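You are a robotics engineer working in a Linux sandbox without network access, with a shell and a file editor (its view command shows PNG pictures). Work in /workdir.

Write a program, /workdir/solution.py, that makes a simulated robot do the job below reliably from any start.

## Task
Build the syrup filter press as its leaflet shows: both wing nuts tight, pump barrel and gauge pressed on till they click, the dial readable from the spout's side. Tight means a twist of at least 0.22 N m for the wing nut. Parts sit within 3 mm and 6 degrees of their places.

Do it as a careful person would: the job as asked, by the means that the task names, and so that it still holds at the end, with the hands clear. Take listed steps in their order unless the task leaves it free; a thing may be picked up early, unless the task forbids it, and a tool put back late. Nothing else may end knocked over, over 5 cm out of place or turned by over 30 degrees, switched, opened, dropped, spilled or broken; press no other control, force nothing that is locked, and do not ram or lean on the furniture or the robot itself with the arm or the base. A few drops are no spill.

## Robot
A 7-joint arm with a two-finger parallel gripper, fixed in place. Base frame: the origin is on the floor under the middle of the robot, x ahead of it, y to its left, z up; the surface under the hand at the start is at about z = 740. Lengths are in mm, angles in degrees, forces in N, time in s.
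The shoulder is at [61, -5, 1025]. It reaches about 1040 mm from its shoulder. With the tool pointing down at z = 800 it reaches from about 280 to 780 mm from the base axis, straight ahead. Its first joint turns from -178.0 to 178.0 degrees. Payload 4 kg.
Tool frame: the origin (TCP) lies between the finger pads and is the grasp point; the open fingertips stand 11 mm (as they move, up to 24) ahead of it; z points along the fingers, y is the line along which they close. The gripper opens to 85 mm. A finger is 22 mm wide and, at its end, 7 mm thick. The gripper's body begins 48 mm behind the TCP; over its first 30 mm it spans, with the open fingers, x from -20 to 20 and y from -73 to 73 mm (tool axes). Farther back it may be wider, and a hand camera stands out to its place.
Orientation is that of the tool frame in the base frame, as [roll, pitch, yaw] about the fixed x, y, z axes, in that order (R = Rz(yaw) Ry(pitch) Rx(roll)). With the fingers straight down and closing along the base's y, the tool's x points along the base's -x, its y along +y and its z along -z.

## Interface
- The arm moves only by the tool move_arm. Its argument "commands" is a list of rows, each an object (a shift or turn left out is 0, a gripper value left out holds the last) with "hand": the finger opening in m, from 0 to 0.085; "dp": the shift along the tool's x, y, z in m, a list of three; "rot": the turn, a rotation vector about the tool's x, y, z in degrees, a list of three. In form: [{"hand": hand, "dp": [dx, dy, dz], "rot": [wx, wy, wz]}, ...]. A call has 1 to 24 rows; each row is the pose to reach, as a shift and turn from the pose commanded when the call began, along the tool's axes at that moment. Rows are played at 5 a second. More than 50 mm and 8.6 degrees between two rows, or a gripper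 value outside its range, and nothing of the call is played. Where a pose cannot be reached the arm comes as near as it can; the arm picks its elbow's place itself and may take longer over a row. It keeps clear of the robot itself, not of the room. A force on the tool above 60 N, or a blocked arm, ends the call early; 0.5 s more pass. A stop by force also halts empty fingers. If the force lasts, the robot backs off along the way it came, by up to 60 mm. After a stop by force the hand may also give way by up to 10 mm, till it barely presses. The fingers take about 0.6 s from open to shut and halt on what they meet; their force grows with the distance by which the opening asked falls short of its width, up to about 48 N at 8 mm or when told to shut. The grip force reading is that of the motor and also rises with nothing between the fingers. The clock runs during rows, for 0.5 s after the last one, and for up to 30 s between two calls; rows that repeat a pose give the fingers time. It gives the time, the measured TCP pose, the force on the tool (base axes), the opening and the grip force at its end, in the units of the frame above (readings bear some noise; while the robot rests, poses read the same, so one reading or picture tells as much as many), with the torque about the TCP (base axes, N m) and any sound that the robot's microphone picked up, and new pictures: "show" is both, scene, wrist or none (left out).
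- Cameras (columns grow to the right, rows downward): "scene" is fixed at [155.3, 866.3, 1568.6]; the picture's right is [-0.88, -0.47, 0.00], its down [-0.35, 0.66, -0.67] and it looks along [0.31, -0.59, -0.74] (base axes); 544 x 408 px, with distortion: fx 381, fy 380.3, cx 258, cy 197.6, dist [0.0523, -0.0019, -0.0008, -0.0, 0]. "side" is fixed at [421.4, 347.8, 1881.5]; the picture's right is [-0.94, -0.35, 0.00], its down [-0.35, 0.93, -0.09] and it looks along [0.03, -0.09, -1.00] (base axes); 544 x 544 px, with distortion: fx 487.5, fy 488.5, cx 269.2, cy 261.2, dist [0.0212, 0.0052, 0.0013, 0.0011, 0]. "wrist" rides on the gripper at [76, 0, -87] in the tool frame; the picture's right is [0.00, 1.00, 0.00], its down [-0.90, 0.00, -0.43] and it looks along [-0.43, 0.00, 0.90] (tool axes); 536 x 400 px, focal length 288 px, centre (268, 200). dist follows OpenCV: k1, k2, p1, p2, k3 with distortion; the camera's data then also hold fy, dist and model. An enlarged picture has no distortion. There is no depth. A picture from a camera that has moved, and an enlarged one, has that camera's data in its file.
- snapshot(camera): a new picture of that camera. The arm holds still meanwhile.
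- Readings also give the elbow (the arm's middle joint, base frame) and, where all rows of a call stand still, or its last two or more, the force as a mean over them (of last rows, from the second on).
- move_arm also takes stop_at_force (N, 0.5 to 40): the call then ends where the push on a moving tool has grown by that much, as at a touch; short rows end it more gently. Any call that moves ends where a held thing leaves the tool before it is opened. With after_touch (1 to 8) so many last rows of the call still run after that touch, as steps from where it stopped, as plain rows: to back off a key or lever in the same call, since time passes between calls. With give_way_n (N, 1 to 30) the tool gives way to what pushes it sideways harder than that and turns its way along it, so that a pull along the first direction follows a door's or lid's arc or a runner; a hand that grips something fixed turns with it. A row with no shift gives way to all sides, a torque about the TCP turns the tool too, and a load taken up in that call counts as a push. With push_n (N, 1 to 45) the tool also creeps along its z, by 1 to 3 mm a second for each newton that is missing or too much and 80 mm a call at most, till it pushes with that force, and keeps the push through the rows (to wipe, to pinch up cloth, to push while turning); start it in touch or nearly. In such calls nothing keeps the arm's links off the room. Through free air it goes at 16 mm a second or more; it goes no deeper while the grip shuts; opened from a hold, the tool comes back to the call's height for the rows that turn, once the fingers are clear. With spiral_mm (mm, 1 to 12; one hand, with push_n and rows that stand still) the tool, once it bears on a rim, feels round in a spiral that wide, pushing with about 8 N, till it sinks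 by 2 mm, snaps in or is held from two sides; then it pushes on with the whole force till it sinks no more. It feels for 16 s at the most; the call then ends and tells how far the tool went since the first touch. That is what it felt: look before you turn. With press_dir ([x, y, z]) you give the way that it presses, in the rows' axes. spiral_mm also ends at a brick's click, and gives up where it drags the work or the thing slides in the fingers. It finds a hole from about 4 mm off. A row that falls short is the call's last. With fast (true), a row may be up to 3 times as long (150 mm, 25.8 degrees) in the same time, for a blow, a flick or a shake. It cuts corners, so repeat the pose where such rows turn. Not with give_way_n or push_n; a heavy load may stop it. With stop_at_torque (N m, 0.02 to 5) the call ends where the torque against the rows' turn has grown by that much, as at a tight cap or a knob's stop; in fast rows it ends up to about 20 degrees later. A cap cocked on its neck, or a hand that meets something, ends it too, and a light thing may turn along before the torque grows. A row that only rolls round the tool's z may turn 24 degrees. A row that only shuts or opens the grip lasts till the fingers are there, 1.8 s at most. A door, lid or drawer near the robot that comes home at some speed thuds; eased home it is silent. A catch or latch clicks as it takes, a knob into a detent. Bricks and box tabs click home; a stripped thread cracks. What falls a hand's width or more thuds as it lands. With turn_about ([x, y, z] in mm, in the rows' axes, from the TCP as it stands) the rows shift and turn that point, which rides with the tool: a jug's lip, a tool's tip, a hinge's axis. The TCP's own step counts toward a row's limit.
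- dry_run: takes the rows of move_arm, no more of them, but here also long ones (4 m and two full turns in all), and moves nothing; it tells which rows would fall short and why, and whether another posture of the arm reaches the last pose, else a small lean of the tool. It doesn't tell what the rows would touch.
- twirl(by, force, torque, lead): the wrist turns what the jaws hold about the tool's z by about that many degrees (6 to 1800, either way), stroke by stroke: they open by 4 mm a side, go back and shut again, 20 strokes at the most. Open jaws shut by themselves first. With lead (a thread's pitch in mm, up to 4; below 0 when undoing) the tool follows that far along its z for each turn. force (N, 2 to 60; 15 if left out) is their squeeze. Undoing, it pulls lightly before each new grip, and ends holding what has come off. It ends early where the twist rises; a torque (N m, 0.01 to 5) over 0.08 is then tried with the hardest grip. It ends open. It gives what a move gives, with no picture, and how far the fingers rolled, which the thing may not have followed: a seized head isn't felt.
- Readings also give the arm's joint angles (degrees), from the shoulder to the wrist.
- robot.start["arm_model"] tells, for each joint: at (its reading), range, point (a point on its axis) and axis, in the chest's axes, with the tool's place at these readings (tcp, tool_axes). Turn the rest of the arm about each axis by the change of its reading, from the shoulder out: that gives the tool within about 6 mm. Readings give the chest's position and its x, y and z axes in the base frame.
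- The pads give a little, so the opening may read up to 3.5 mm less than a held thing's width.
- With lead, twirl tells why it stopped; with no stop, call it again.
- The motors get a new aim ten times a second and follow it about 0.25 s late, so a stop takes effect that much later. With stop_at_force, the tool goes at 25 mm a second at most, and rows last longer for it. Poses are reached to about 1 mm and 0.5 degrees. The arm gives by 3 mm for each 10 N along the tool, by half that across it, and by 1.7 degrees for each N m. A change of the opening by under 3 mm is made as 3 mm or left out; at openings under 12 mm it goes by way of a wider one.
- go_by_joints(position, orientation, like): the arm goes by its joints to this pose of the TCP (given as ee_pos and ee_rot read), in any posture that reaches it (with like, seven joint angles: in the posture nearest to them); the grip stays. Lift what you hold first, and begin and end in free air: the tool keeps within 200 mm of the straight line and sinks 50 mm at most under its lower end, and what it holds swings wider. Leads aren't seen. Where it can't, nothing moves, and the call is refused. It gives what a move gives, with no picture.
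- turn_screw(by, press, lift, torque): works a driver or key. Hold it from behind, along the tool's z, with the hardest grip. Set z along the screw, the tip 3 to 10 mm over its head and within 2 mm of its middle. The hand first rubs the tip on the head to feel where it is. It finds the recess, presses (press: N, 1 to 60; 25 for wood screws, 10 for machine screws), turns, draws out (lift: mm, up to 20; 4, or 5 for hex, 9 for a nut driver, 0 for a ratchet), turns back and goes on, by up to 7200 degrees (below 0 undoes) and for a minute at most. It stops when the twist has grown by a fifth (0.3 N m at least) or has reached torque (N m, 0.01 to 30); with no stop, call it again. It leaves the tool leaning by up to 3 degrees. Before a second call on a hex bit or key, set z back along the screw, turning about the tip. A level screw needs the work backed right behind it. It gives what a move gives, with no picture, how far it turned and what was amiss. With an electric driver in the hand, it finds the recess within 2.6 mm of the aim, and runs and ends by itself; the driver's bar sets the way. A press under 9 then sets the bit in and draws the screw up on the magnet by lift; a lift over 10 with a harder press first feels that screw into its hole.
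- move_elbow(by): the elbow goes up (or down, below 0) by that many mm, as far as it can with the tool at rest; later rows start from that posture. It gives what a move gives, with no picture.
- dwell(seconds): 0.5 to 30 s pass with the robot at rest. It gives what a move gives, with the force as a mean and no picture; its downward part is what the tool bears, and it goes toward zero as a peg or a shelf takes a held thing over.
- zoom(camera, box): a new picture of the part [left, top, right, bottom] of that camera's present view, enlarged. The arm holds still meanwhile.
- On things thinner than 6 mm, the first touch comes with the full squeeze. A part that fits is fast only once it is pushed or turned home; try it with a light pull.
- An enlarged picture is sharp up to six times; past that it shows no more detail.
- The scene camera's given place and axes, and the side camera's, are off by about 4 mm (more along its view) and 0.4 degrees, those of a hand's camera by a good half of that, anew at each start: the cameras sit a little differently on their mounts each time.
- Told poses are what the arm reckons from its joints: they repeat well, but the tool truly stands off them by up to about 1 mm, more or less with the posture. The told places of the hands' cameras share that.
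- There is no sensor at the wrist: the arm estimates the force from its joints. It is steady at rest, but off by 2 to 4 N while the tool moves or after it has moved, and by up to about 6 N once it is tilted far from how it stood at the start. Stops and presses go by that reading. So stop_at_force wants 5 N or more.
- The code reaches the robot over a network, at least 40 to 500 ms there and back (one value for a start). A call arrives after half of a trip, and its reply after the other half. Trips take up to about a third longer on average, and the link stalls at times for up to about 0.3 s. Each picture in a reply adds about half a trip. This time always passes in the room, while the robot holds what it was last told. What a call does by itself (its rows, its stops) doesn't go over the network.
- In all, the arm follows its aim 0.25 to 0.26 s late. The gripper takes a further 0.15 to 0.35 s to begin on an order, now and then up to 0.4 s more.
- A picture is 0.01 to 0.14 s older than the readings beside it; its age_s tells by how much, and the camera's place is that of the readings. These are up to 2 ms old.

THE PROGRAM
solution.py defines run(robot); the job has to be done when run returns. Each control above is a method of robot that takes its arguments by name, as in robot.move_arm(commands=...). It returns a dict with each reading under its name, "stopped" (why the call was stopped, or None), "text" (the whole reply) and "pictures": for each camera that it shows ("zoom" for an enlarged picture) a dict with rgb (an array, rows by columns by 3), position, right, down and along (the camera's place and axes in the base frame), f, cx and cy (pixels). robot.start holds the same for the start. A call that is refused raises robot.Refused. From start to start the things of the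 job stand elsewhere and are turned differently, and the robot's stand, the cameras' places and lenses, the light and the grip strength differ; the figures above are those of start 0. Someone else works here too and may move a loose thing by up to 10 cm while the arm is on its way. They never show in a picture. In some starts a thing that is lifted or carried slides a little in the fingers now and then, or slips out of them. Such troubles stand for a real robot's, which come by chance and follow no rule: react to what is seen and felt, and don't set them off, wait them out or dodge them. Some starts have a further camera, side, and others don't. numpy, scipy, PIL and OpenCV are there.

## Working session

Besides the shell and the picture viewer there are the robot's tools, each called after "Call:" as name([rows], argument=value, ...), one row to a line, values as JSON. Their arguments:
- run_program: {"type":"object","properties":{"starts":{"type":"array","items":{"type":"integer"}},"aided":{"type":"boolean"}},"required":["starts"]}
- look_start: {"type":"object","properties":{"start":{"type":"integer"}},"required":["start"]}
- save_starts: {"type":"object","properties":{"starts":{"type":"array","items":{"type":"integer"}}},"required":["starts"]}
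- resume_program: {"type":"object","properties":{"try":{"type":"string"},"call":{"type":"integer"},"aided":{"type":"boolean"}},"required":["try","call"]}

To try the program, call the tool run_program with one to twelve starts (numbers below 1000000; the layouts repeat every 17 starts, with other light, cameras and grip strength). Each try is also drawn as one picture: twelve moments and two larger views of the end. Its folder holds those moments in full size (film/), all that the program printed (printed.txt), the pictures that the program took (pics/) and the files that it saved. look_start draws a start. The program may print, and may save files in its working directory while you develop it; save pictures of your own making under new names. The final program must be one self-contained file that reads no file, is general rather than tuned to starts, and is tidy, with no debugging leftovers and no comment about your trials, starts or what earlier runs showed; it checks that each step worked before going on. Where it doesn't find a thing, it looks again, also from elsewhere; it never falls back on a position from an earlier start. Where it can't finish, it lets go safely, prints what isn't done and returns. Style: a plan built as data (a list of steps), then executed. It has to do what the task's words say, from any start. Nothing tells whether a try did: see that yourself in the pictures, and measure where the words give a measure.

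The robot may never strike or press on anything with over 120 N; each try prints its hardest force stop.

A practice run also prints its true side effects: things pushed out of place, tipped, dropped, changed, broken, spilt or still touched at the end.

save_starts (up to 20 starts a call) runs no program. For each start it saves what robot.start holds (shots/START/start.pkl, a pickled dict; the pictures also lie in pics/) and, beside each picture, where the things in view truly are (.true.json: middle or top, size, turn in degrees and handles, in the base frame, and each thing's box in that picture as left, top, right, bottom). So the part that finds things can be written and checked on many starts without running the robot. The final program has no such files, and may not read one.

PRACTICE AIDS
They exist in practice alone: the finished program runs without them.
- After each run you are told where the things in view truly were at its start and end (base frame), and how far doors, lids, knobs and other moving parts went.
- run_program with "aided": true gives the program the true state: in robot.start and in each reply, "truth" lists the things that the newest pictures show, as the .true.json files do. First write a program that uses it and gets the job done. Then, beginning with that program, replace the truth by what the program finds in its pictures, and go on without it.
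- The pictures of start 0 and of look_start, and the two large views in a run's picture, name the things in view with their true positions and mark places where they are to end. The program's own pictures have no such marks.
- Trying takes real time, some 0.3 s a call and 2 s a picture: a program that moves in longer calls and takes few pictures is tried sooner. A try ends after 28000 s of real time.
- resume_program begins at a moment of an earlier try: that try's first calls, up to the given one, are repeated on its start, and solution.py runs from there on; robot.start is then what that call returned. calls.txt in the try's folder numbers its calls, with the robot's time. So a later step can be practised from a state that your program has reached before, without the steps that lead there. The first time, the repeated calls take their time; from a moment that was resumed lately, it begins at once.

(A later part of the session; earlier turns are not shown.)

```bash
cd /workdir && cat src/c_kin.py src/d_pic.py
```

```text
# ---------------------------------------------------------------- the arm's joints

class Chain:
    """Forward and inverse kinematics from the robot's arm model, for many poses at once."""

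    def __init__(self, start):
        model = start["arm_model"]
        chest = pose(start["chest position"], np.transpose(start["chest axes"]))
        self.at = np.array(model["at"])
        self.low, self.high = np.transpose(model["range"])
        self.low[5] = 0.0  # the wrist always bends the same way
        self.points = carry(chest, model["point"])
        self.axes = unit(np.array(model["axis"]) @ chest[:3, :3].T)
        self.tool = chest @ pose(model["tcp"], Rotation.from_matrix(np.transpose(model["tool_axes"])).as_matrix())
        self.foot = self.points[0] * [1, 1, 0]

    def forward(self, joints):
        """Tool poses, and a point and the direction of each joint's axis."""
        joints = np.atleast_2d(joints)
        frames = np.tile(np.eye(4), (len(joints), 1, 1))
        step = frames.copy()
        points, axes = [], []
        for point, axis, turn in zip(self.points, self.axes, np.radians(joints - self.at).T):
            points.append(frames[:, :3, :3] @ point + frames[:, :3, 3])
            axes.append(frames[:, :3, :3] @ axis)
            step[:, :3, :3] = Rotation.from_rotvec(turn[:, None] * axis).as_matrix()
            step[:, :3, 3] = point - step[:, :3, :3] @ point
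            frames = frames @ step
        return frames @ self.tool, np.stack(points, 1), np.stack(axes, 1)

    def solve(self, tools, swivel=0.0):
        """Joint angles with the third joint at swivel, and how far each set is from its limits."""
        tools = np.reshape(tools, (-1, 4, 4))
        wrists = tools[:, :3, 3] - 310 * tools[:, :3, 2] - self.foot
        bearing = np.degrees(np.arctan2(wrists[:, 1], wrists[:, 0]))
        joints = np.tile([0.0, 35, swivel, 85, 0, 60, 0], (len(tools), 1))
        joints[:, 0] = bearing + 0.7 * swivel
        joints[:, 6] = np.degrees(np.arctan2(tools[:, 1, 1], tools[:, 0, 1])) + 90 - bearing
        free = [0, 1, 3, 4, 5, 6]
        for _ in range(40):
            reached, points, axes = self.forward(joints)
            turn = Rotation.from_matrix(tools[:, :3, :3] @ reached[:, :3, :3].transpose(0, 2, 1)).as_rotvec()
            miss = np.hstack([(tools - reached)[:, :3, 3] / 300, turn])
            if np.abs(miss).max() < 2e-4:
                break
            levers = np.cross(axes, reached[:, None, :3, 3] - points) / 300
            slopes = np.concatenate([levers, axes], 2)[:, free]
            normal = slopes @ slopes.transpose(0, 2, 1) + 1e-3 * np.eye(6)
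            step = np.degrees(np.linalg.solve(normal, slopes @ miss[..., None])[..., 0])
            joints[:, free] += step / np.maximum(1, np.abs(step).max(1, keepdims=True) / 25)
            joints[:, 3] = np.maximum(joints[:, 3], 3)
            flipped = joints[:, 5] < 0
            joints[flipped, 4:] = joints[flipped, 4:] * [1, -1, 1] + [180, 0, 180]
        joints = wrap(joints)
        margin = np.minimum(joints - self.low, self.high - joints).min(1)
        return joints, np.where(length(miss) < 0.005, margin, -99.0)


# ---------------------------------------------------------------- pictures

# Each colour's range of: brightness, red against green, and blue against green; as logarithms, beside the table's.
COLOURS = {"white": ((0.12, -0.38, 0.32), (2.0, -0.12, 0.68)), "paper": ((-3.0, -0.8, 0.24), (2.0, -0.13, 0.75)),
           "pale": ((-0.3, -0.38, 0.25), (2.0, -0.1, 0.68)), "grey": ((-0.8, -0.38, 0.28), (0.85, -0.1, 0.68)),
           "dial": ((-0.8, -0.38, 0.32), (2.0, -0.12, 0.68)), "steel": ((-1.0, -0.38, 0.26), (2.0, -0.08, 0.68)),
           "black": ((-3.0, -0.42, 0.3), (0.0, -0.1, 0.75)), "green": ((-2.0, -0.78, 0.15), (0.8, -0.42, 0.5)),
           "red": ((-3.0, 0.4, -0.1), (0.5, 3.0, 0.8)), "brass": ((-2.0, -0.6, -3.0), (1.0, 0.3, -0.12)),
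           "wood": ((-1.0, -0.18, 0.08), (0.8, 0.04, 0.3)), "bare": ((-1.5, -0.2, -0.17), (1.2, 0.14, 0.32))}
LIGHT = {"white", "pale", "grey", "dial"}
NEUTRAL = LIGHT | {"steel", "black"}
USUAL_BRIGHTNESS = 4.9
EMPTY, HIDDEN, PLAIN = 100, 101, 102


class Picture:
    """A picture of the hand camera. Its screens, as (shape, frame, slack), are the hand and other things in the way."""

    def __init__(self, data, camera, hand=()):
        self.rgb, self.f = data["rgb"], data["f"]
        self.centre, self.size = np.array([data["cx"], data["cy"]]) - 0.5, np.array(self.rgb.shape[1::-1])
        self.camera, self.hand, self.screens = camera, list(hand), list(hand)
        red, green, blue = cv2.split(cv2.GaussianBlur(self.rgb.astype(np.float32), (0, 0), 0.8))
        total = red + green + blue + 60
        self.tones = cv2.merge([np.log(total), 4 * (red - green) / total, 2 * (red + green - 2 * blue) / total])
        self.hues = np.log(cv2.merge([green + 6, (red + 6) / (green + 6), (blue + 6) / (green + 6)]))
        self.foreign = np.ones_like(red)  # 1 at or next to anything that is not wood
        self.glare = np.zeros(red.shape, bool)

    def balance(self, table):
        """Refers the hues to the table's colour, and to the brightness that wood has in this picture."""
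        self.hues[..., 1:] -= table
        wood = np.abs(self.hues[..., 1]) + np.abs(self.hues[..., 2] - 0.05) < 0.2
        self.hues[..., 0] -= np.percentile(self.hues[wood, 0], 60) if wood.mean() > 0.03 else USUAL_BRIGHTNESS
        self.foreign = cv2.dilate(np.float32(~self.coloured("bare")), np.ones((7, 7)))
        self.glare = self.glare_on_brass()

    def glare_on_brass(self):
        """The overexposed patches that have brass around them."""
        count, patches = cv2.connectedComponents(np.uint8(self.rgb[..., :2].min(2) > 232))
        inner, outer = (cv2.dilate(np.float32(patches), np.ones((size, size))).astype(int) for size in (3, 7))
        around = outer * (inner == 0)
        brass = np.bincount(around.ravel(), self.coloured("brass").ravel(), count)
        return (brass > 0.3 * np.bincount(around.ravel(), minlength=count))[inner] & (inner > 0)

    def project(self, points):
        local = carry(inverse(self.camera), points)
        return self.centre + self.f * local[..., :2] / np.maximum(local[..., 2:], 1), local[..., 2]

    def ground(self, pixels, level):
        """Where the lines of sight through the pixels meet this level."""
        rays = np.c_[(pixels - self.centre) / self.f, np.ones(len(pixels))] @ self.camera[:3, :3].T
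        return self.camera[:3, 3] + rays * (level - self.camera[2, 3]) / np.minimum(rays[:, 2:], -0.05)

    def coloured(self, colour):
        found = cv2.inRange(self.hues, *COLOURS[colour]) > 0
        return found | self.glare if colour == "brass" else found

    def paint(self, canvas, points, value):
        """Fills the convex outline of the points."""
        pixels, depth = self.project(points)
        if (depth > 10).any():
            cv2.fillConvexPoly(canvas, cv2.convexHull(np.rint(pixels[depth > 10]).astype(np.int32)), value)

    def drawing(self, shape, frame):
        """Per pixel: the number in COLOURS of the shape's colour there, or one of EMPTY, HIDDEN and PLAIN."""
        canvas, numbers = np.full(self.rgb.shape[:2], EMPTY, np.uint8), {name: n for n, name in enumerate(COLOURS)}
        bodies = [(carry(frame, solid.hull_points), numbers.get(solid.colour, PLAIN)) for solid in shape.solids]
        bodies += [(carry(place, solid.hull_points), HIDDEN) for other, place, _ in self.screens for solid in other.solids]
        for points, value in sorted(bodies, key=lambda body: body[0][:, 2].mean()):
            self.paint(canvas, points, value)
        marked, eye = canvas.copy(), carry(inverse(frame), self.camera[:3, 3])
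        for colour, outline, side in shape.marks:
            if side * (eye[2] - outline[0, 2]) > 0:
                self.paint(marked, carry(frame, outline), numbers.get(colour, PLAIN))
        return np.where(canvas == HIDDEN, canvas, marked)

    def evidence(self, colour):
        """1 where the picture has the colour, -1 where it has not, and 0 where a known thing may account for it."""
        mimics = {None, "paper", colour} | (NEUTRAL if colour in NEUTRAL else set())
        known = np.zeros(self.rgb.shape[:2], np.uint8)
        for shape, frame, _ in self.screens:
            for solid in shape.solids:
                if solid.colour in mimics:
                    self.paint(known, carry(frame, solid.hull_points), 1)
        result = (2 * self.coloured(colour) - 1).astype(np.float32) * (1 - cv2.dilate(known, np.ones((7, 7))))
        result[[0, -1]] = result[:, [0, -1]] = 0
        return result

    def shows(self, points):
        """Which points are inside the picture and not behind a screen."""
        pixels, _ = self.project(points)
        shown = np.all((pixels > 3) & (pixels < self.size - 4), axis=1)
        for shape, frame, slack in self.screens:
            back = inverse(frame)
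            shown[shown] = ~shape.hides(carry(back, self.camera[:3, 3]), carry(back, points[shown]), slack)
        return shown


def sample(image, pixels):
    pixels = pixels.astype(np.float32)
    return cv2.remap(image, pixels[..., 0], pixels[..., 1], cv2.INTER_LINEAR, borderMode=cv2.BORDER_REPLICATE)


# ---------------------------------------------------------------- fitting a shape to the edges in pictures

def nudge(step):
    return pose(step[:3]) @ spin(*step[3:])


def search_lines(shape, frame, picture, offsets):
    """Across each visible edge point: the point, the way across, the strength of the edges met, and the most to expect."""
    points, directions, plainness = shape.outline(carry(inverse(frame), picture.camera[:3, 3]))
    points, directions = carry(frame, points), directions @ frame[:3, :3].T
    sight = unit(points - picture.camera[:3, 3])
    across = np.cross(sight, directions)
    usable = picture.shows(points) & (length(across) > 0.25)
    if not usable.any():
        return np.zeros((0, 3)), np.zeros((0, 3)), np.zeros((0, len(offsets))), np.zeros((0, 1))
    points, across, sight, plainness = points[usable], unit(across[usable]), sight[usable], plainness[usable, None]
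    pixels, depth = picture.project(points[:, None] + offsets[:, None] * across[:, None])
    tangent = unit(picture.project(points + np.cross(across, sight))[0] - picture.project(points)[0])[:, None]
    normal = tangent[..., ::-1] * [1, -1]
    change = sum(sample(picture.tones, pixels + along * tangent + normal)
                 - sample(picture.tones, pixels + along * tangent - normal) for along in (-1.5, 0, 1.5)) / 3
    strength = length(change)
    peak = np.zeros(strength.shape, bool)
    peak[:, 1:-1] = (strength[:, 1:-1] >= strength[:, :-2]) & (strength[:, 1:-1] > strength[:, 2:])
    plausible = 0.25 + 0.75 * sample(picture.foreign, pixels) if shape.unlike_wood else 1
    return points, across, peak * plausible * plainness * strength ** 2 / (strength ** 2 + 0.08 ** 2), plainness


def nearest_peaks(strength, offsets, width):
    """For each place on each line: the edge that draws it most, and how strongly."""
    order = np.argsort(-strength, axis=1)[:, :8]
    places, weights = offsets[order], np.take_along_axis(strength, order, 1)
    pull = weights[:, None] * np.exp(-0.5 * ((offsets[:, None] - places[:, None]) / width) ** 2)
    best = pull.argmax(2)
    return np.take_along_axis(places, best, 1), pull.max(2)


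def fit(shape, guess, pictures, doubt, axes=np.eye(4), reach=6.0):
    """The pose near guess whose edges best meet those in the pictures, and the share of edges met.

    doubt is how far the guess may be off: three shifts and three turns in the given axes.
    """
    doubt = np.maximum(doubt, 1e-3)
    pivot = pose(carry(guess, shape.middle), axes[:3, :3])
    random = np.random.default_rng(0)
    moved, frame, quality = np.zeros(6), guess, 0.0
    fine = max(0.25, 0.7 * min(length(pivot[:3, 3] - picture.camera[:3, 3]) / picture.f for picture in pictures))
    for span, starts, scatter in ((reach, 60, 1.0), (reach / 2, 30, 0.4), (5 * fine, 1, 0), (4 * fine, 1, 0)):
        span = max(span, 4 * fine)
        offsets = np.linspace(-span, span, 81)
        found = [search_lines(shape, frame, picture, offsets) for picture in pictures]
        points, across, strength, expected = map(np.vstack, zip(*found))
        if len(points) < 15:
            return frame, 0.0
        levers = points - pivot[:3, 3] - axes[:3, :3] @ moved[:3]
        slopes = np.hstack([across @ axes[:3, :3], np.radians(np.cross(levers, across) @ axes[:3, :3])])
        steps = random.normal(size=(starts, 6)) * doubt * scatter
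        steps[0] = 0
        lines = np.arange(len(points))
        for width in np.geomspace(max(span / 5, fine), max(span / 20, fine), 3):
            places, pull = nearest_peaks(strength, offsets, width)
            stiffness = 8 * (width / doubt) ** 2
            for _ in range(5):
                spot = np.clip(np.rint((steps @ slopes.T + span) * 40 / span).astype(int), 0, 80)
                weights = pull[lines, spot]
                normal = (weights[:, None] * slopes.T) @ slopes + np.diag(stiffness)
                aim = (weights * places[lines, spot]) @ slopes - stiffness * moved
                steps = np.linalg.solve(normal, aim[..., None])[..., 0]
        best = np.argmax(weights.sum(1) - 4 * (((moved + steps) / doubt) ** 2).sum(1))
        moved, quality = moved + steps[best], weights[best].sum() / expected.sum()
        frame = pivot @ nudge(moved) @ inverse(pivot) @ guess
    return frame, quality
```

```bash
cd /workdir && cat src/e_find.py src/f_arm.py
```

```text
# ---------------------------------------------------------------- finding a thing in pictures

UPRIGHT, LYING, OVERTURNED, ABOUT = np.eye(4), spin(x=90), spin(x=180), spin(z=180)
LEANING = [spin(y=30), spin(x=40)]
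ATTITUDES = {"pad": [UPRIGHT, *LEANING], "frame": [UPRIGHT, LYING, *LEANING], "waffle": [UPRIGHT, LYING, *LEANING],
             "head": [UPRIGHT, LYING, *LEANING],
             "nut": [UPRIGHT, LYING, LYING @ spin(z=20), LYING @ spin(z=-20), spin(x=118), OVERTURNED, spin(y=53)],
             "gauge": [UPRIGHT, LYING, OVERTURNED, spin(x=56)], "barrel": [UPRIGHT, LYING, OVERTURNED],
             "plunger": [UPRIGHT, LYING]}
# The turns that leave a thing looking nearly the same.
TWINS = {"stand": [ABOUT], "head": [ABOUT, shift(z=15) @ OVERTURNED, shift(z=15) @ OVERTURNED @ ABOUT]}


def table_hue(pictures):
    """The colour of the table top, which is the yellowest large surface in view."""
    hues = np.vstack([picture.hues[::4, ::4, 1:].reshape(-1, 2) for picture in pictures])
    return np.median(hues[(hues[:, 1] < -0.38) & (hues[:, 0] < 0.35)], axis=0)


def level_axes(frame):
    """Axes with z up and x along the thing's own x, or across its axis if it lies on its side."""
    x = frame[:3, 0] if abs(frame[2, 2]) > 0.85 else np.cross(frame[:3, 2], UP)
    return spin(z=heading(x))


def agreement(shape, frame, pictures):
    """Two shares: of the shape's pixels that have the right colour, and of bare wood around it."""
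    right, drawn, bare, around = 30, 60, 1, 1
    for picture in pictures:
        drawing = picture.drawing(shape, frame)
        inner = cv2.erode(drawing, np.ones((3, 3))) == cv2.dilate(drawing, np.ones((3, 3)))
        for number, colour in enumerate(COLOURS):
            pixels = inner & (drawing == number)
            if pixels.any():
                credit = np.float32(picture.coloured(colour))
                if colour in LIGHT:  # it may lie in a shadow or catch the light
                    credit = np.maximum(credit, 0.65 * picture.coloured("steel"))
                elif colour == "steel":  # an upright side mirrors the table
                    credit = np.maximum(credit, 0.9 * abs(frame[2, 2]))
                right += cv2.dilate(credit, np.ones((3, 3)))[pixels].sum()
                drawn += pixels.sum()
        own = np.uint8((drawing != EMPTY) & (drawing != HIDDEN))
        band = (cv2.dilate(own, np.ones((21, 21))) > cv2.dilate(own, np.ones((7, 7)))) & (drawing == EMPTY)
        bare, around = bare + picture.coloured("bare")[band].sum(), around + band.sum()
    return right / drawn, bare / around


def share_shown(shape, frame, pictures):
    """How much of the shape, its underside apart, shows in one picture or another."""
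    points = carry(frame, shape.skin(20))
    points = points[points[:, 2] > points[:, 2].min() + 4]
    return np.mean(np.any([picture.shows(points) for picture in pictures], axis=0))


def likeness(shape, frame, pictures):
    colours, bare = agreement(shape, frame, pictures)
    shown = share_shown(shape, frame, pictures) / (0.8 if shape.radius < 150 else 0.4)
    return colours ** 3 * min(1, shown) ** 2 * min(1, 1.25 * bare)


def dial_up(frame, picture):
    """The gauge's pose turned about its axis as its red needle shows, if that does show."""
    turns = np.arange(0, 360, 1.0)
    spokes = np.array([ring(radius, 29.2, count=360) for radius in np.arange(5, 11.5, 0.5)])
    redness = sample(picture.hues, picture.project(carry(frame, spokes))[0])[..., 1]
    redness = np.median(redness - np.median(redness), axis=0)
    offsets = wrap(turns - turns[redness.argmax()])
    weights = np.maximum(0, redness - redness.max() / 3) * (np.abs(offsets) < 20)
    if redness.max() > 0.12 and angle(frame[:3, 2], picture.camera[:3, 3] - frame[:3, 3]) < 65:
        return frame @ spin(z=turns[redness.argmax()] + np.average(offsets, weights=weights) - NEEDLE)
    return frame


def tray_guesses(plates):
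    """The tray poses that put the most of these plates into its slots."""
    if not plates:
        return np.zeros((0, 4, 4))
    frames = np.array([pose([*plate.middle[:2], TABLE]) @ spin(z=heading(plate.frame[:3, 0]) + turn) @ shift(slot, 42)
                       for plate in plates for turn in (90, -90) for slot in (-132, -44, 44, 132)])
    corners = frames[:, :2] @ np.array([[170, 130, 0, 1], [-170, 130, 0, 1]]).T
    same = np.abs(corners[:, None] - corners).max((2, 3)) < 25
    distinct = ~np.tril(same, -1).any(1)
    return frames[distinct & (same.sum(1) >= same.sum(1).max() - 1)]


class Search:
    """Looks for one kind of thing: first by its colours, then by its edges."""

    def __init__(self, kind, shape, pictures):
        self.kind, self.shape, self.pictures = kind, shape, pictures
        self.random, self.evidence = np.random.default_rng(0), {}
        for picture in pictures:
            maps = {colour: picture.evidence(colour) for colour in self.shape.patches()}
            floor = np.minimum(0, np.max(list(maps.values()), axis=0))  # one of its colours may hide another
            for colour, (_, normals) in self.shape.patches().items():
                blur = 0.4 * np.sqrt(length(normals).mean()) / self.pixel_size(picture)
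                evidence = np.maximum(maps[colour], floor)
                if colour == "steel":  # it may mirror any colour
                    evidence = np.maximum(evidence, -0.15)
                self.evidence[picture, colour] = cv2.GaussianBlur(evidence, (0, 0), blur)

    def pixel_size(self, picture):
        return (picture.camera[2, 3] - TABLE) / picture.f

    def near(self, place):
        """The pictures that may show a thing at this place."""
        return [picture for picture in self.pictures
                if np.all(np.abs(picture.project(place)[0] - picture.size / 2)
                          < picture.size / 2 + self.shape.radius / self.pixel_size(picture))]

    def blobs(self, allowed):
        """Patches of the thing's colours of about the right size, as (colour, picture, pixel, place)."""
        found = []
        for (picture, colour), evidence in self.evidence.items():
            _, _, stats, middles = cv2.connectedComponentsWithStats(np.uint8(evidence > 0.2))
            expected = length(self.shape.patches()[colour][1]).sum() / 4
            sizes = stats[1:, cv2.CC_STAT_AREA] * self.pixel_size(picture) ** 2 / expected
            found += [(abs(np.log(size)), colour, picture, pixel, place)
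                      for size, pixel, place in zip(sizes, middles[1:], picture.ground(middles[1:], TABLE + 20))
                      if 0.08 < size < 6 and allowed(place)]
        kept = []
        for _, colour, *blob in sorted(found, key=lambda blob: blob[0]):
            others = [other[3] for other in kept if other[0] == colour]
            if len(others) < 12 and all(length(other - blob[2]) > 0.4 * self.shape.radius for other in others):
                kept.append((colour, *blob))
        return kept

    def explained(self, frames, pictures):
        """For each pose, the number of pixels in the right colour, less that in a wrong one."""
        total = np.zeros(len(frames))
        for picture in pictures:
            local = (inverse(picture.camera) @ frames).astype(np.float32)
            eyes = -np.einsum("nij,ni->nj", local[:, :3, :3], local[:, :3, 3])
            column, row = picture.centre.tolist()
            for colour, (points, normals) in self.shape.patches().items():
                x, y, z = (local[:, :3, :3] @ points.T + local[:, :3, 3:]).transpose(1, 0, 2)
                scale = np.float32(picture.f) / np.maximum(z, 20)
                areas = np.maximum(0, eyes @ normals.T - (points * normals).sum(1)) * scale * scale * scale / picture.f
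                values = cv2.remap(self.evidence[picture, colour], column + scale * x, row + scale * y, cv2.INTER_LINEAR)
                total += np.einsum("ij,ij->i", areas, values)
        return total

    def likeliest(self, frames, count):
        return list(frames[np.argsort(-self.explained(frames, self.pictures))[:count]]) if len(frames) else []

    def rough(self, colour, picture, pixel, attitude, pictures):
        """The best pose in this attitude with that colour near the pixel, by colours alone, and what it explains."""
        shape, random = self.shape, self.random
        points, normals = shape.patches()[colour]
        centred = attitude @ pose(-np.average(points, 0, np.maximum(1e-6, normals @ attitude[2, :3])))
        height = TABLE + 8 * (self.kind in ATTITUDES) - carry(centred, shape.corners)[:, 2].min()
        best = np.array([[*picture.ground(pixel[None], height)[0, :2], 0.0]])
        for count, stray, turn in ((300, 0.2, 360), (160, 0.2, 20), (120, 0.1, 10), (80, 0.05, 5), (60, 0.02, 2)):
            trials = best[random.integers(len(best), size=count)]
            trials = np.vstack([best, trials + random.normal(size=(count, 3)) * [*[stray * shape.radius] * 2, turn]])
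            frames = np.tile(np.eye(4), (len(trials), 1, 1))
            frames[:, :3, :3] = Rotation.from_euler("z", trials[:, 2:], degrees=True).as_matrix()
            frames[:, :3, 3] = np.c_[trials[:, :2], np.full(len(trials), height)]
            areas = self.explained(frames @ centred, pictures)
            order = np.argsort(-areas)
            best = trials[order[:count // 20]]
        return frames[order[0]] @ centred, areas[order[0]]

    def guesses(self, allowed):
        """Rough poses that the colours suggest, the most promising first."""
        found = []
        for colour, picture, pixel, place in self.blobs(allowed):
            pictures = self.near(place)
            tries = [self.rough(colour, picture, pixel, attitude, pictures)
                     for attitude in ATTITUDES.get(self.kind, [UPRIGHT])]
            most = max(area for _, area in tries)
            found += [(likeness(self.shape, frame, pictures) * area / most, frame) for frame, area in tries
                      if area > 0.6 * most > 0 and allowed(carry(frame, self.shape.middle))]
        found.sort(key=lambda guess: -guess[0])
        return [frame for promise, frame in found[:8] if promise > 0.25 * found[0][0]]

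    def sharpened(self, frame):
        """The pose fitted to the edges, after its merit."""
        shape, stray = self.shape, np.clip(self.shape.radius / 15, 2, 8)
        pictures, axes = self.near(carry(frame, shape.middle)), level_axes(frame)
        if not pictures:
            return 0.0, frame
        doubt = np.array([stray, stray, 6, 6, 6, 6] if self.kind in ATTITUDES else [stray, stray, 0.5, 0.1, 0.1, 3])
        frame = fit(shape, frame, pictures, doubt, axes, reach=2.5 * stray)[0]
        frame = max((frame @ twin for twin in [UPRIGHT, *TWINS.get(self.kind, [])]),
                    key=lambda twin: agreement(shape, twin, pictures)[0])
        frame, edges = fit(shape, frame, pictures, doubt / 2, axes, reach=stray)
        return edges * likeness(shape, frame, pictures), frame

    def best(self, guesses):
        """The merit and the pose of the best of these guesses."""
        return max(map(self.sharpened, guesses), key=lambda result: result[0], default=(0.0, None))


# ---------------------------------------------------------------- the arm

class Arm:
    """The robot's controls, in terms of poses."""

    def __init__(self, robot):
        self.robot, self.reading, self.chain = robot, dict(robot.start), Chain(robot.start)
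        self.opening, self.aim, self.hue, self.clicks = self.width, self.tool, None, 0
        first = robot.start["pictures"]["wrist"]
        axes = Rotation.from_matrix(np.transpose([first["right"], first["down"], first["along"]])).as_matrix()
        self.view = Picture(first, pose(first["position"], axes))
        self.mount = inverse(self.tool) @ self.view.camera

    @property
    def tool(self):
        return pose(self.reading["ee_pos"], Rotation.from_euler("xyz", self.reading["ee_rot"], degrees=True).as_matrix())

    @property
    def width(self):
        return float(np.clip(self.reading["width"], 0, 85))

    @property
    def joints(self):
        return np.array(self.reading["joint angles"])

    @property
    def force(self):
        return np.array(self.reading["contact_force"])

    def call(self, control, **arguments):
        reply = getattr(self.robot, control)(**arguments)
        self.reading.update(reply)
        self.clicks += any(word in str(reply.get("heard")) for word in ("snap", "click"))
        if control != "zoom":
            self.aim = self.tool
        return reply

    def rows(self, steps, **options):
        """Plays poses given in the present tool frame; returns why the arm stopped early, if it did."""
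        commands = [{"hand": self.opening / 1000, "dp": list(step[:3, 3] / 1000), "rot": list(turn_of(step))}
                    for step in steps]
        return self.call("move_arm", commands=commands, **options)["stopped"]

    def move(self, *poses, stride=40.0, rest=2, **options):
        """Goes through the poses in straight lines; returns why the arm stopped early, if it did.

        Half of what the last move missed by is made up for.
        """
        path = [between(self.aim, self.tool, 0.5)]
        for goal in poses:
            last = path[-1]
            count = int(max(length((goal - last)[:3, 3]) / stride, length(turn_of(inverse(last) @ goal)) / 8)) + 1
            path += [between(last, goal, (row + 1) / count) for row in range(count)]
        path += [path[-1]] * rest
        for first in range(0, len(path) - 1, 24):
            stopped = self.rows(inverse(path[first]) @ np.array(path[first + 1:first + 25]), **options)
            if stopped:
                return stopped
        self.aim = path[-1]
        return None

    def grip(self, opening):
        self.opening = float(np.clip(opening, 0, 85))
        self.rows([np.eye(4)])

    def push(self, force, **options):
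        """Presses along the tool with that force for a second."""
        return self.call("move_arm", commands=[{"hand": self.opening / 1000}] * 5, push_n=force, **options)

    def swing(self, joints):
        """Goes to these joint angles along a straight line in joint space."""
        start = self.joints
        pieces = int(abs(joints[0] - start[0]) / 60) + 1
        for aim in np.linspace(start, joints, pieces + 1)[1:]:
            path = self.chain.forward(np.linspace(self.joints, aim, 9))[0]
            orientation = Rotation.from_matrix(path[-1, :3, :3]).as_euler("xyz", degrees=True)
            try:
                stopped = self.call("go_by_joints", position=list(path[-1, :3, 3]), orientation=list(orientation),
                                    like=list(aim))["stopped"]
            except self.robot.Refused:
                stopped = self.move(*path[1:])
            if stopped:
                raise Trouble(f"the arm was stopped on its way: {stopped}")

    def snap(self, points, load=()):
        """An enlarged picture that takes in these points."""
        self.view.camera = self.tool @ self.mount
        size = self.view.size
        pixels = np.clip(self.view.project(points)[0], 0, size)
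        low, high = pixels.min(0) - 14, pixels.max(0) + 14
        half = np.clip(((high - low) / size).max(), 1 / 6, 1) * size / 2
        middle = np.clip((low + high) / 2, half, size - half)
        return self.zoom(np.r_[middle - half, middle + half], load)

    def zoom(self, box, load=()):
        data = self.call("zoom", camera="wrist", box=[float(side) for side in box])["pictures"]["zoom"]
        width = round(self.width)
        picture = Picture(data, self.tool @ self.mount,
                          [(fingers(width), self.tool, 1.0), (hand(width, True), self.tool, 2.0), *load])
        if self.hue is not None:
            picture.balance(self.hue)
        return picture

    def calibrate(self):
        """Finds how the camera sits on its mount from where it sees the open fingers."""
        pads = finger_pads(85.2)
        pictures = [self.snap(carry(self.tool, solid.corners)) for solid in pads.solids[2:]]
        for picture in pictures:
            picture.screens = []
        seen, quality = fit(pads, self.tool, pictures, [4, 4, 4, 1.5, 1.5, 1.5], self.tool, reach=10)
        if quality > 0.7:
            self.mount = inverse(seen) @ pictures[0].camera
        return quality > 0.7
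```

```bash
cd /workdir && cat src/g_plan.py
```

```text
# ---------------------------------------------------------------- what stands on the table

PLATES = ("pad", "frame", "waffle", "head")
TRAYS = {"pad tray": ("pad",), "plate tray": ("frame", "waffle", "head")}
STOCK = ("stand", *["pad"] * 4, "leaflet", "head", "waffle", "frame", "frame", "plunger", "barrel", "gauge",
         "nut", "nut", *TRAYS)
MISSING, LOOSE, HELD, BUILT = "missing", "loose", "held", "built"


@dataclass(eq=False)
class Thing:
    kind: str
    frame: np.ndarray = None  # where it was last known to be
    state: str = MISSING

    @property
    def shape(self):
        return SHAPES[self.kind]

    @property
    def middle(self):
        return carry(self.frame, self.shape.middle)

    @property
    def corners(self):
        return carry(self.frame, self.shape.corners)

    @property
    def tilt(self):
        return angle(self.frame[:3, 2], UP)

    @property
    def is_part(self):
        return self.kind in ATTITUDES


class Relief:
    """The height of whatever stands on each square millimetre of the table."""

    def __init__(self, things):
        self.fine = np.full(MAP_SIZE, TABLE, np.float32)
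        for thing in things:
            for solid in thing.shape.solids:
                spots = cells(carry(thing.frame, solid.corners))
                patch = tuple(slice(low, high + 1) for low, high in zip(spots.min(0), spots.max(0)))
                places = np.dstack(np.mgrid[patch]) + MAP_CORNER
                self.fine[patch] = np.maximum(self.fine[patch], solid.tops(thing.frame, places))
        self.coarse = cv2.dilate(self.fine, np.ones((13, 13)))

    def gap(self, frames, points, coarse=False):
        """For each frame, the least height of its points above the relief."""
        frames = np.reshape(frames, (-1, 4, 4)).astype(np.float32)
        points = points.astype(np.float32) @ frames[:, :3, :3].transpose(0, 2, 1) + frames[:, None, :3, 3]
        spots = cells(points)
        return (points[..., 2] - (self.coarse if coarse else self.fine)[spots[..., 0], spots[..., 1]]).min(1)

    def crowding(self, tools, pinch):
        """For each tool pose, a cost for how little room the hand has there; infinite if it has none."""
        room = self.gap(tools, hand(pinch.width + pinch.stroke).skin(12), coarse=True)
        cost = np.where(room > 4, np.maximum(0, 20 - room) / 10, np.inf)
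        for margin, penalty in ((0.5, np.inf), (2.0, 3.0), (4.0, 1.0)):
            left = np.flatnonzero(np.isfinite(cost))
            if len(left):
                cost[left[self.gap(tools[left], fingers(pinch.width, pinch.stroke, margin).skin(3)) < 0.3]] += penalty
        return cost


class Scene:
    """What is known of the things on the table, kept up to date from pictures."""

    def __init__(self):
        self.things = [Thing(kind) for kind in STOCK]
        self.stand = self.things[0]

    def all(self, kinds=STOCK, states=(LOOSE, BUILT)):
        return [thing for thing in self.things if thing.kind in kinds and thing.state in states]

    def relief(self, *without):
        """A missing thing still counts where it was last seen."""
        return Relief([thing for thing in self.all(states=(LOOSE, BUILT, MISSING))
                       if thing.frame is not None and thing not in without])

    def screen(self, pictures, *subjects):
        """Notes in the pictures which other things may hide the subjects."""
        others = [(thing.shape, thing.frame, 0.8) for thing in self.all()
                  if thing not in subjects and thing.kind not in TRAYS]
        for picture in pictures:
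            picture.screens = picture.hand + others

    def riders(self, thing):
        return self.all(states=(BUILT,)) if thing is self.stand else []

    def note(self, thing, frame):
        for rider in self.riders(thing):
            rider.frame = frame @ inverse(thing.frame) @ rider.frame
        thing.frame, thing.state = frame, BUILT if thing.state == BUILT else LOOSE

    def whole(self, thing, pictures):
        """The shape of the thing with all that is built onto it; the pictures are made ready to look for that."""
        members = [thing, *self.riders(thing)]
        self.screen(pictures, *members)
        if len(members) == 1:
            return thing.shape
        return joined([(member.shape, levelled(inverse(thing.frame) @ member.frame)) for member in members])

    def search(self, thing, pictures, least, reach=np.inf):
        """Looks for the thing within reach of its last place; returns whether it was found with that much merit."""
        search = Search(thing.kind, self.whole(thing, pictures), pictures)
        cover = Relief(self.all(("leaflet",))).coarse

        def allowed(place):
            near = thing.frame is None or length((place - thing.middle)[:2]) < reach
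            with_stand = self.stand.state == MISSING or length((place - self.stand.middle)[:2]) < 750
            return near and with_stand and 200 < length(place[:2]) < 1100 and cover[tuple(cells(place))] < TABLE + 20

        if thing.kind not in TRAYS:
            guesses = search.guesses(allowed)
        else:
            guesses = search.likeliest(tray_guesses(self.all(TRAYS[thing.kind], (LOOSE,))), 6 * (thing.frame is None))
        if thing.frame is not None:
            falls = np.arange(0, max(1, thing.corners[:, 2].min() - TABLE), 12)
            guesses += [shift(z=-fall) @ thing.frame for fall in falls]
        merit, frame = search.best(guesses)
        log("search", thing.kind, merit, *(() if frame is None else (frame[:3, 3], angle(frame[:3, 2], UP))))
        if merit > least:
            self.note(thing, frame)
        return merit > least

    def neighbours(self, thing, gap):
        """The loose things that come within that gap of the thing, the nearest first."""
        others = [other for other in self.all(states=(LOOSE,)) if other is not thing]
        points = carry(thing.frame, thing.shape.skin(12))
        gaps = [KDTree(carry(other.frame, other.shape.skin(12))).query(points)[0].min() for other in others]
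        return [others[number] for number in np.argsort(gaps) if gaps[number] < gap]

    def measure_around(self, thing, pictures):
        """Measures anew whatever stands close enough to the thing to be in the fingers' way."""
        for other in self.neighbours(thing, 45):
            self.screen(pictures, other)
            if other.kind in TRAYS:
                frame, edges = fit(other.shape, other.frame, pictures, [2, 2, 0.3, 0.1, 0.1, 0.7])
                log("  tray", edges, (frame - other.frame)[:3, 3])
                other.frame = frame if edges > 0.25 else other.frame
            elif other.is_part and share_shown(other.shape, other.frame, pictures) > 0.6:
                self.search(other, pictures, 0.3, reach=30)

    def take_stock(self, pictures, demands, reach=np.inf):
        """Checks by their colours that the things in view are still there, then looks for the missing ones.

        From round to round, less merit is demanded of them.
        """
        for thing in self.all((*ATTITUDES, "stand"), (LOOSE,)):
            shape = self.whole(thing, pictures)
            if share_shown(shape, thing.frame, pictures) > 0.8 and agreement(shape, thing.frame, pictures)[0] < 0.6:
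                log("  gone", thing.kind, agreement(shape, thing.frame, pictures)[0], thing.middle)
                thing.state = MISSING
        for least in demands:
            for thing in self.all(states=(MISSING,)):
                self.search(thing, pictures, least if thing.is_part else demands[-1], reach)

    def measure(self, thing, pictures, doubt, turns=(0,)):
        """Fits the thing near where it is thought to be, trying these turns about its axis."""
        self.screen(pictures, thing)
        frame, merit = refit(thing, [thing.frame @ spin(z=turn) for turn in turns], pictures, doubt,
                             level_axes(thing.frame))
        log("measure", thing.kind, merit, (frame - thing.frame)[:3, 3], turn_of(frame @ inverse(thing.frame)))
        keep(pictures[-1], thing.shape, frame)
        if merit < 0.2:
            thing.state = MISSING
            raise Trouble(f"the {thing.kind} is not where it was")
        self.note(thing, frame)

    def free_spots(self, thing):
        """A few level places with room around them, between the things that are known to be on the table."""
        heights, ground = self.relief(thing).fine, np.zeros(MAP_SIZE, np.uint8)
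        corners = np.vstack([other.corners for other in self.all() if other is not thing])
        cv2.fillConvexPoly(ground, cv2.convexHull(cells(corners)[:, ::-1].copy()), 1)
        uneven = cv2.dilate(heights, np.ones((3, 3))) - heights > 1
        room = cv2.distanceTransform(ground * (heights < TABLE + 8) * ~uneven, cv2.DIST_L2, 5)
        places = np.dstack(np.mgrid[:MAP_SIZE[0], :MAP_SIZE[1]]) + MAP_CORNER
        merit = np.minimum(room, 90) - np.maximum(0, np.abs(length(places) - 570) - 60) / 3
        merit -= length(places - thing.middle[:2]) / 20
        merit[room < min(thing.shape.radius + 12, 50)] = -np.inf
        spots = []
        while len(spots) < 4 and np.isfinite(merit.max()):
            spot = np.unravel_index(merit.argmax(), MAP_SIZE)
            spots.append(np.r_[places[spot], heights[spot]])
            merit[length(places - places[spot]) < 70] = -np.inf
        return spots

    def resting(self, thing, attitudes):
        """Poses in which the thing has one of these attitudes: at the free spots, or for a plate on a tray's rails."""
        frames, spots = [], self.free_spots(thing)
        for attitude in attitudes:
            x, y, _ = carry(attitude, thing.shape.middle)
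            centred = shift(-x, -y, -carry(attitude, thing.shape.corners)[:, 2].min()) @ attitude
            frames += [pose(spot) @ spin(z=yaw) @ centred for spot in spots for yaw in range(0, 360, 30)]
        if thing.kind in PLATES and attitudes[0] is UPRIGHT:
            frames += [tray.frame @ shift(x, -38, 18) @ spin(z=turn)
                       for tray in self.all(TRAYS) for x in range(-120, 121, 40) for turn in (90, -90)]
        frames = np.reshape(frames, (-1, 4, 4))
        return frames[self.relief(thing).gap(frames, thing.shape.skin(4), coarse=True) > -1]


def refit(thing, guesses, pictures, doubt, axes, reach=6.0):
    """The best fit of the thing near one of the guesses, and its merit."""
    frame, edges = max((fit(thing.shape, guess, pictures, doubt, axes, reach) for guess in guesses),
                       key=lambda result: result[1])
    if thing.kind == "gauge":
        frame = dial_up(frame, pictures[-1])
    return frame, edges * agreement(thing.shape, frame, pictures)[0] ** 2


# ---------------------------------------------------------------- choosing a grip

LIFT = 35.0


@dataclass
class Pinch:
    """A way to take a thing: a point between the fingers, their closing line, and how far the tips pass the point."""
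    point: np.ndarray
    across: np.ndarray
    width: float
    depths: tuple
    cost: float = 0.0
    firm: bool = True  # whether it holds the thing well enough to turn it over or to build it in
    stroke: float = 12.0
    leans: tuple = (0, -10, 10, -20, 20, -30, 30, -35, 40, 45, 50, 55, 60, 65)


def pinches(thing):
    """The ways to take a thing as it stands or lies, in the base frame."""
    frame, lying = thing.frame, 30 < thing.tilt < 150
    x, y, axis = frame[:3, :3].T
    level = unit(np.cross(axis, UP))
    lengthwise = np.cross(UP, level)

    def at(*point):
        return carry(frame, point)

    if thing.kind in PLATES:
        depths = (9.5, 7.0, 4.5, 3.0, 2.0, 1.0) if thing.kind == "pad" else (12.0, 9.0, 5.0, 2.0)
        return [Pinch(at(along, 0, THICKNESS[thing.kind] / 2), y, PLATE_WIDTH, depths, abs(along) / 12,
                      leans=Pinch.leans[:9])
                for along in (0, -15, 15, -30, 30, -50, 50)]
    if thing.kind == "nut" and not lying:
        return [Pinch(at(0, 0, 17), x, 38, (11.0, 7.0, 4.0), stroke=10)]
    if thing.kind == "nut":
        droop = 19 * abs(x[2]) * UP  # the fingers have to reach the lower wing
        return [*(Pinch(at(0, 0, z) - droop, level, 38, (7.0, 5.0, 3.5, 2.5, 1.8, 1.2, 0.6), abs(z - 16) / 3, stroke=8,
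                        leans=(0, -10, 10, -20, 20)) for z in (16, 13, 19)),
                Pinch(at(0, 0, 11.5), lengthwise, 23, (6.0, 3.0), 1, False, 8),
                Pinch(at(0, 0, 5.5) + 6 * UP, lengthwise, 11, (2.0, 1.0, 0.0, -1.0), 4, False, 8),
                *(Pinch(at(side * 13, 0, 24), level, 11, (5.0,), 3, False, 6) for side in (-1, 1))]
    width, heights = {"gauge": (36, (21,)), "barrel": (33, (60, 45)), "plunger": (30, (90,))}[thing.kind]
    if not lying:
        return [Pinch(at(0, 0, z), np.cos(turn) * x + np.sin(turn) * y, width, (14.0, 9.0, 5.0), rank)
                for rank, z in enumerate(heights) for turn in np.radians(np.arange(0, 180, 15))]
    ways = [Pinch(at(0, 0, z), level, width, (12.0, 9.0, 5.0), rank) for rank, z in enumerate(heights)]
    ways += [Pinch(at(0, 0, z), level, width, (3.0, 1.5), 2, False, 8) for z in heights]
    ways += [Pinch(at(0, 0, z), unit(level + slope * UP), width, (9.0, 5.0), 2 + rank)
             for rank, z in enumerate(heights) for slope in (-0.2, 0.2)]
    if thing.kind == "plunger":
        return [*ways, Pinch(at(0, 0, 56), level, 24, (7.0, 4.0), 2), Pinch(at(0, 0, 40), level, 8, (6.0,), 1, False)]
    span = thing.shape.corners[:, 2].max()
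    return [*ways, Pinch(thing.middle, lengthwise, span, (4.0, -4.0), 3, False, min(8, 85 - span))]


def slant_cost(slant):
    return np.abs(slant) / 15 + (slant / 40) ** 2


def grips(pinch):
    """Tool poses for a pinch, and what each costs."""
    down = -unit(UP - pinch.across * pinch.across[2])
    tools, costs = [], []
    for y in (pinch.across, -pinch.across):
        square = pose(pinch.point, np.transpose([np.cross(y, down), y, down]))
        for lean in pinch.leans:
            for depth in pinch.depths:
                tools.append(square @ spin(y=lean) @ shift(z=depth - fingertip(pinch.width)))
                costs.append(pinch.cost + 4 * (1 - (depth + 2) / (pinch.depths[0] + 2)) + slant_cost(lean))
    return np.array(tools), np.array(costs)


def strain(chain, tools, joints=None):
    """Joint angles for each tool pose, and a cost for being near the arm's limits and far from the given joints."""
    solved, margin = chain.solve(tools)
    margin = np.minimum(margin, solved[:, 3] - 10)
    cost = np.where(margin > 1.5, np.maximum(0, 25 - margin) / 8 + 2 * np.maximum(0, 9 - margin), np.inf)
    return solved, cost if joints is None else cost + np.abs(solved - joints).max(1) / 150


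def cheapest_end(chain, relief, pinch, ends, joints, costs, seating, least=np.inf):
    """The number of the best tool pose in which to let go, and its total cost; None if none costs under least.

    joints and costs tell for each of these ends where the arm comes from and what getting there has cost.
    For seating a part, the hand has to be nearly upright.
    """
    rise, steepest = (9.0, 32.0) if seating else (0.5, 72.0)
    slants = np.degrees(np.arccos(np.clip(-ends[:, 2, 2], -1, 1)))
    totals, best = np.where(slants < steepest, costs + slant_cost(slants), np.inf), None
    joints = np.broadcast_to(joints, (len(ends), 7))
    for batch in np.split(np.argsort(totals), np.arange(100, len(ends), 100)):
        batch = batch[totals[batch] < least]
        if len(batch):
            totals[batch] += relief.crowding(shift(z=rise) @ ends[batch], pinch)
            batch = batch[totals[batch] < least]
        if len(batch):
            totals[batch] += strain(chain, ends[batch], joints[batch])[1]
            if totals[batch].min() < least:
                best, least = batch[totals[batch].argmin()], totals[batch].min()
    return best, least


def choose_grip(arm, relief, thing, goals, seating=False, firm=True):
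    """The best pinch for taking the thing to one of the goals, with the tool's pose in the thing's frame; or None."""
    best, least = None, np.inf
    for pinch in pinches(thing):
        if pinch.cost > least or firm and not pinch.firm or abs(pinch.across[2]) > 0.8:
            continue
        tools, costs = grips(pinch)
        costs += relief.crowding(tools, pinch)
        tools, costs = tools[costs < least], costs[costs < least]
        if len(tools) and len(goals):
            joints, extra = strain(arm.chain, tools, arm.joints)
            costs += extra + strain(arm.chain, shift(z=LIFT) @ tools)[1]
            holds = inverse(thing.frame) @ tools
            grip, goal = np.mgrid[:len(tools), :len(goals)].reshape(2, -1)
            end, least = cheapest_end(arm.chain, relief, pinch, goals[goal] @ holds[grip], joints[grip], costs[grip],
                                      seating, least)
            if end is not None:
                best = pinch, holds[grip[end]]
    return best
```

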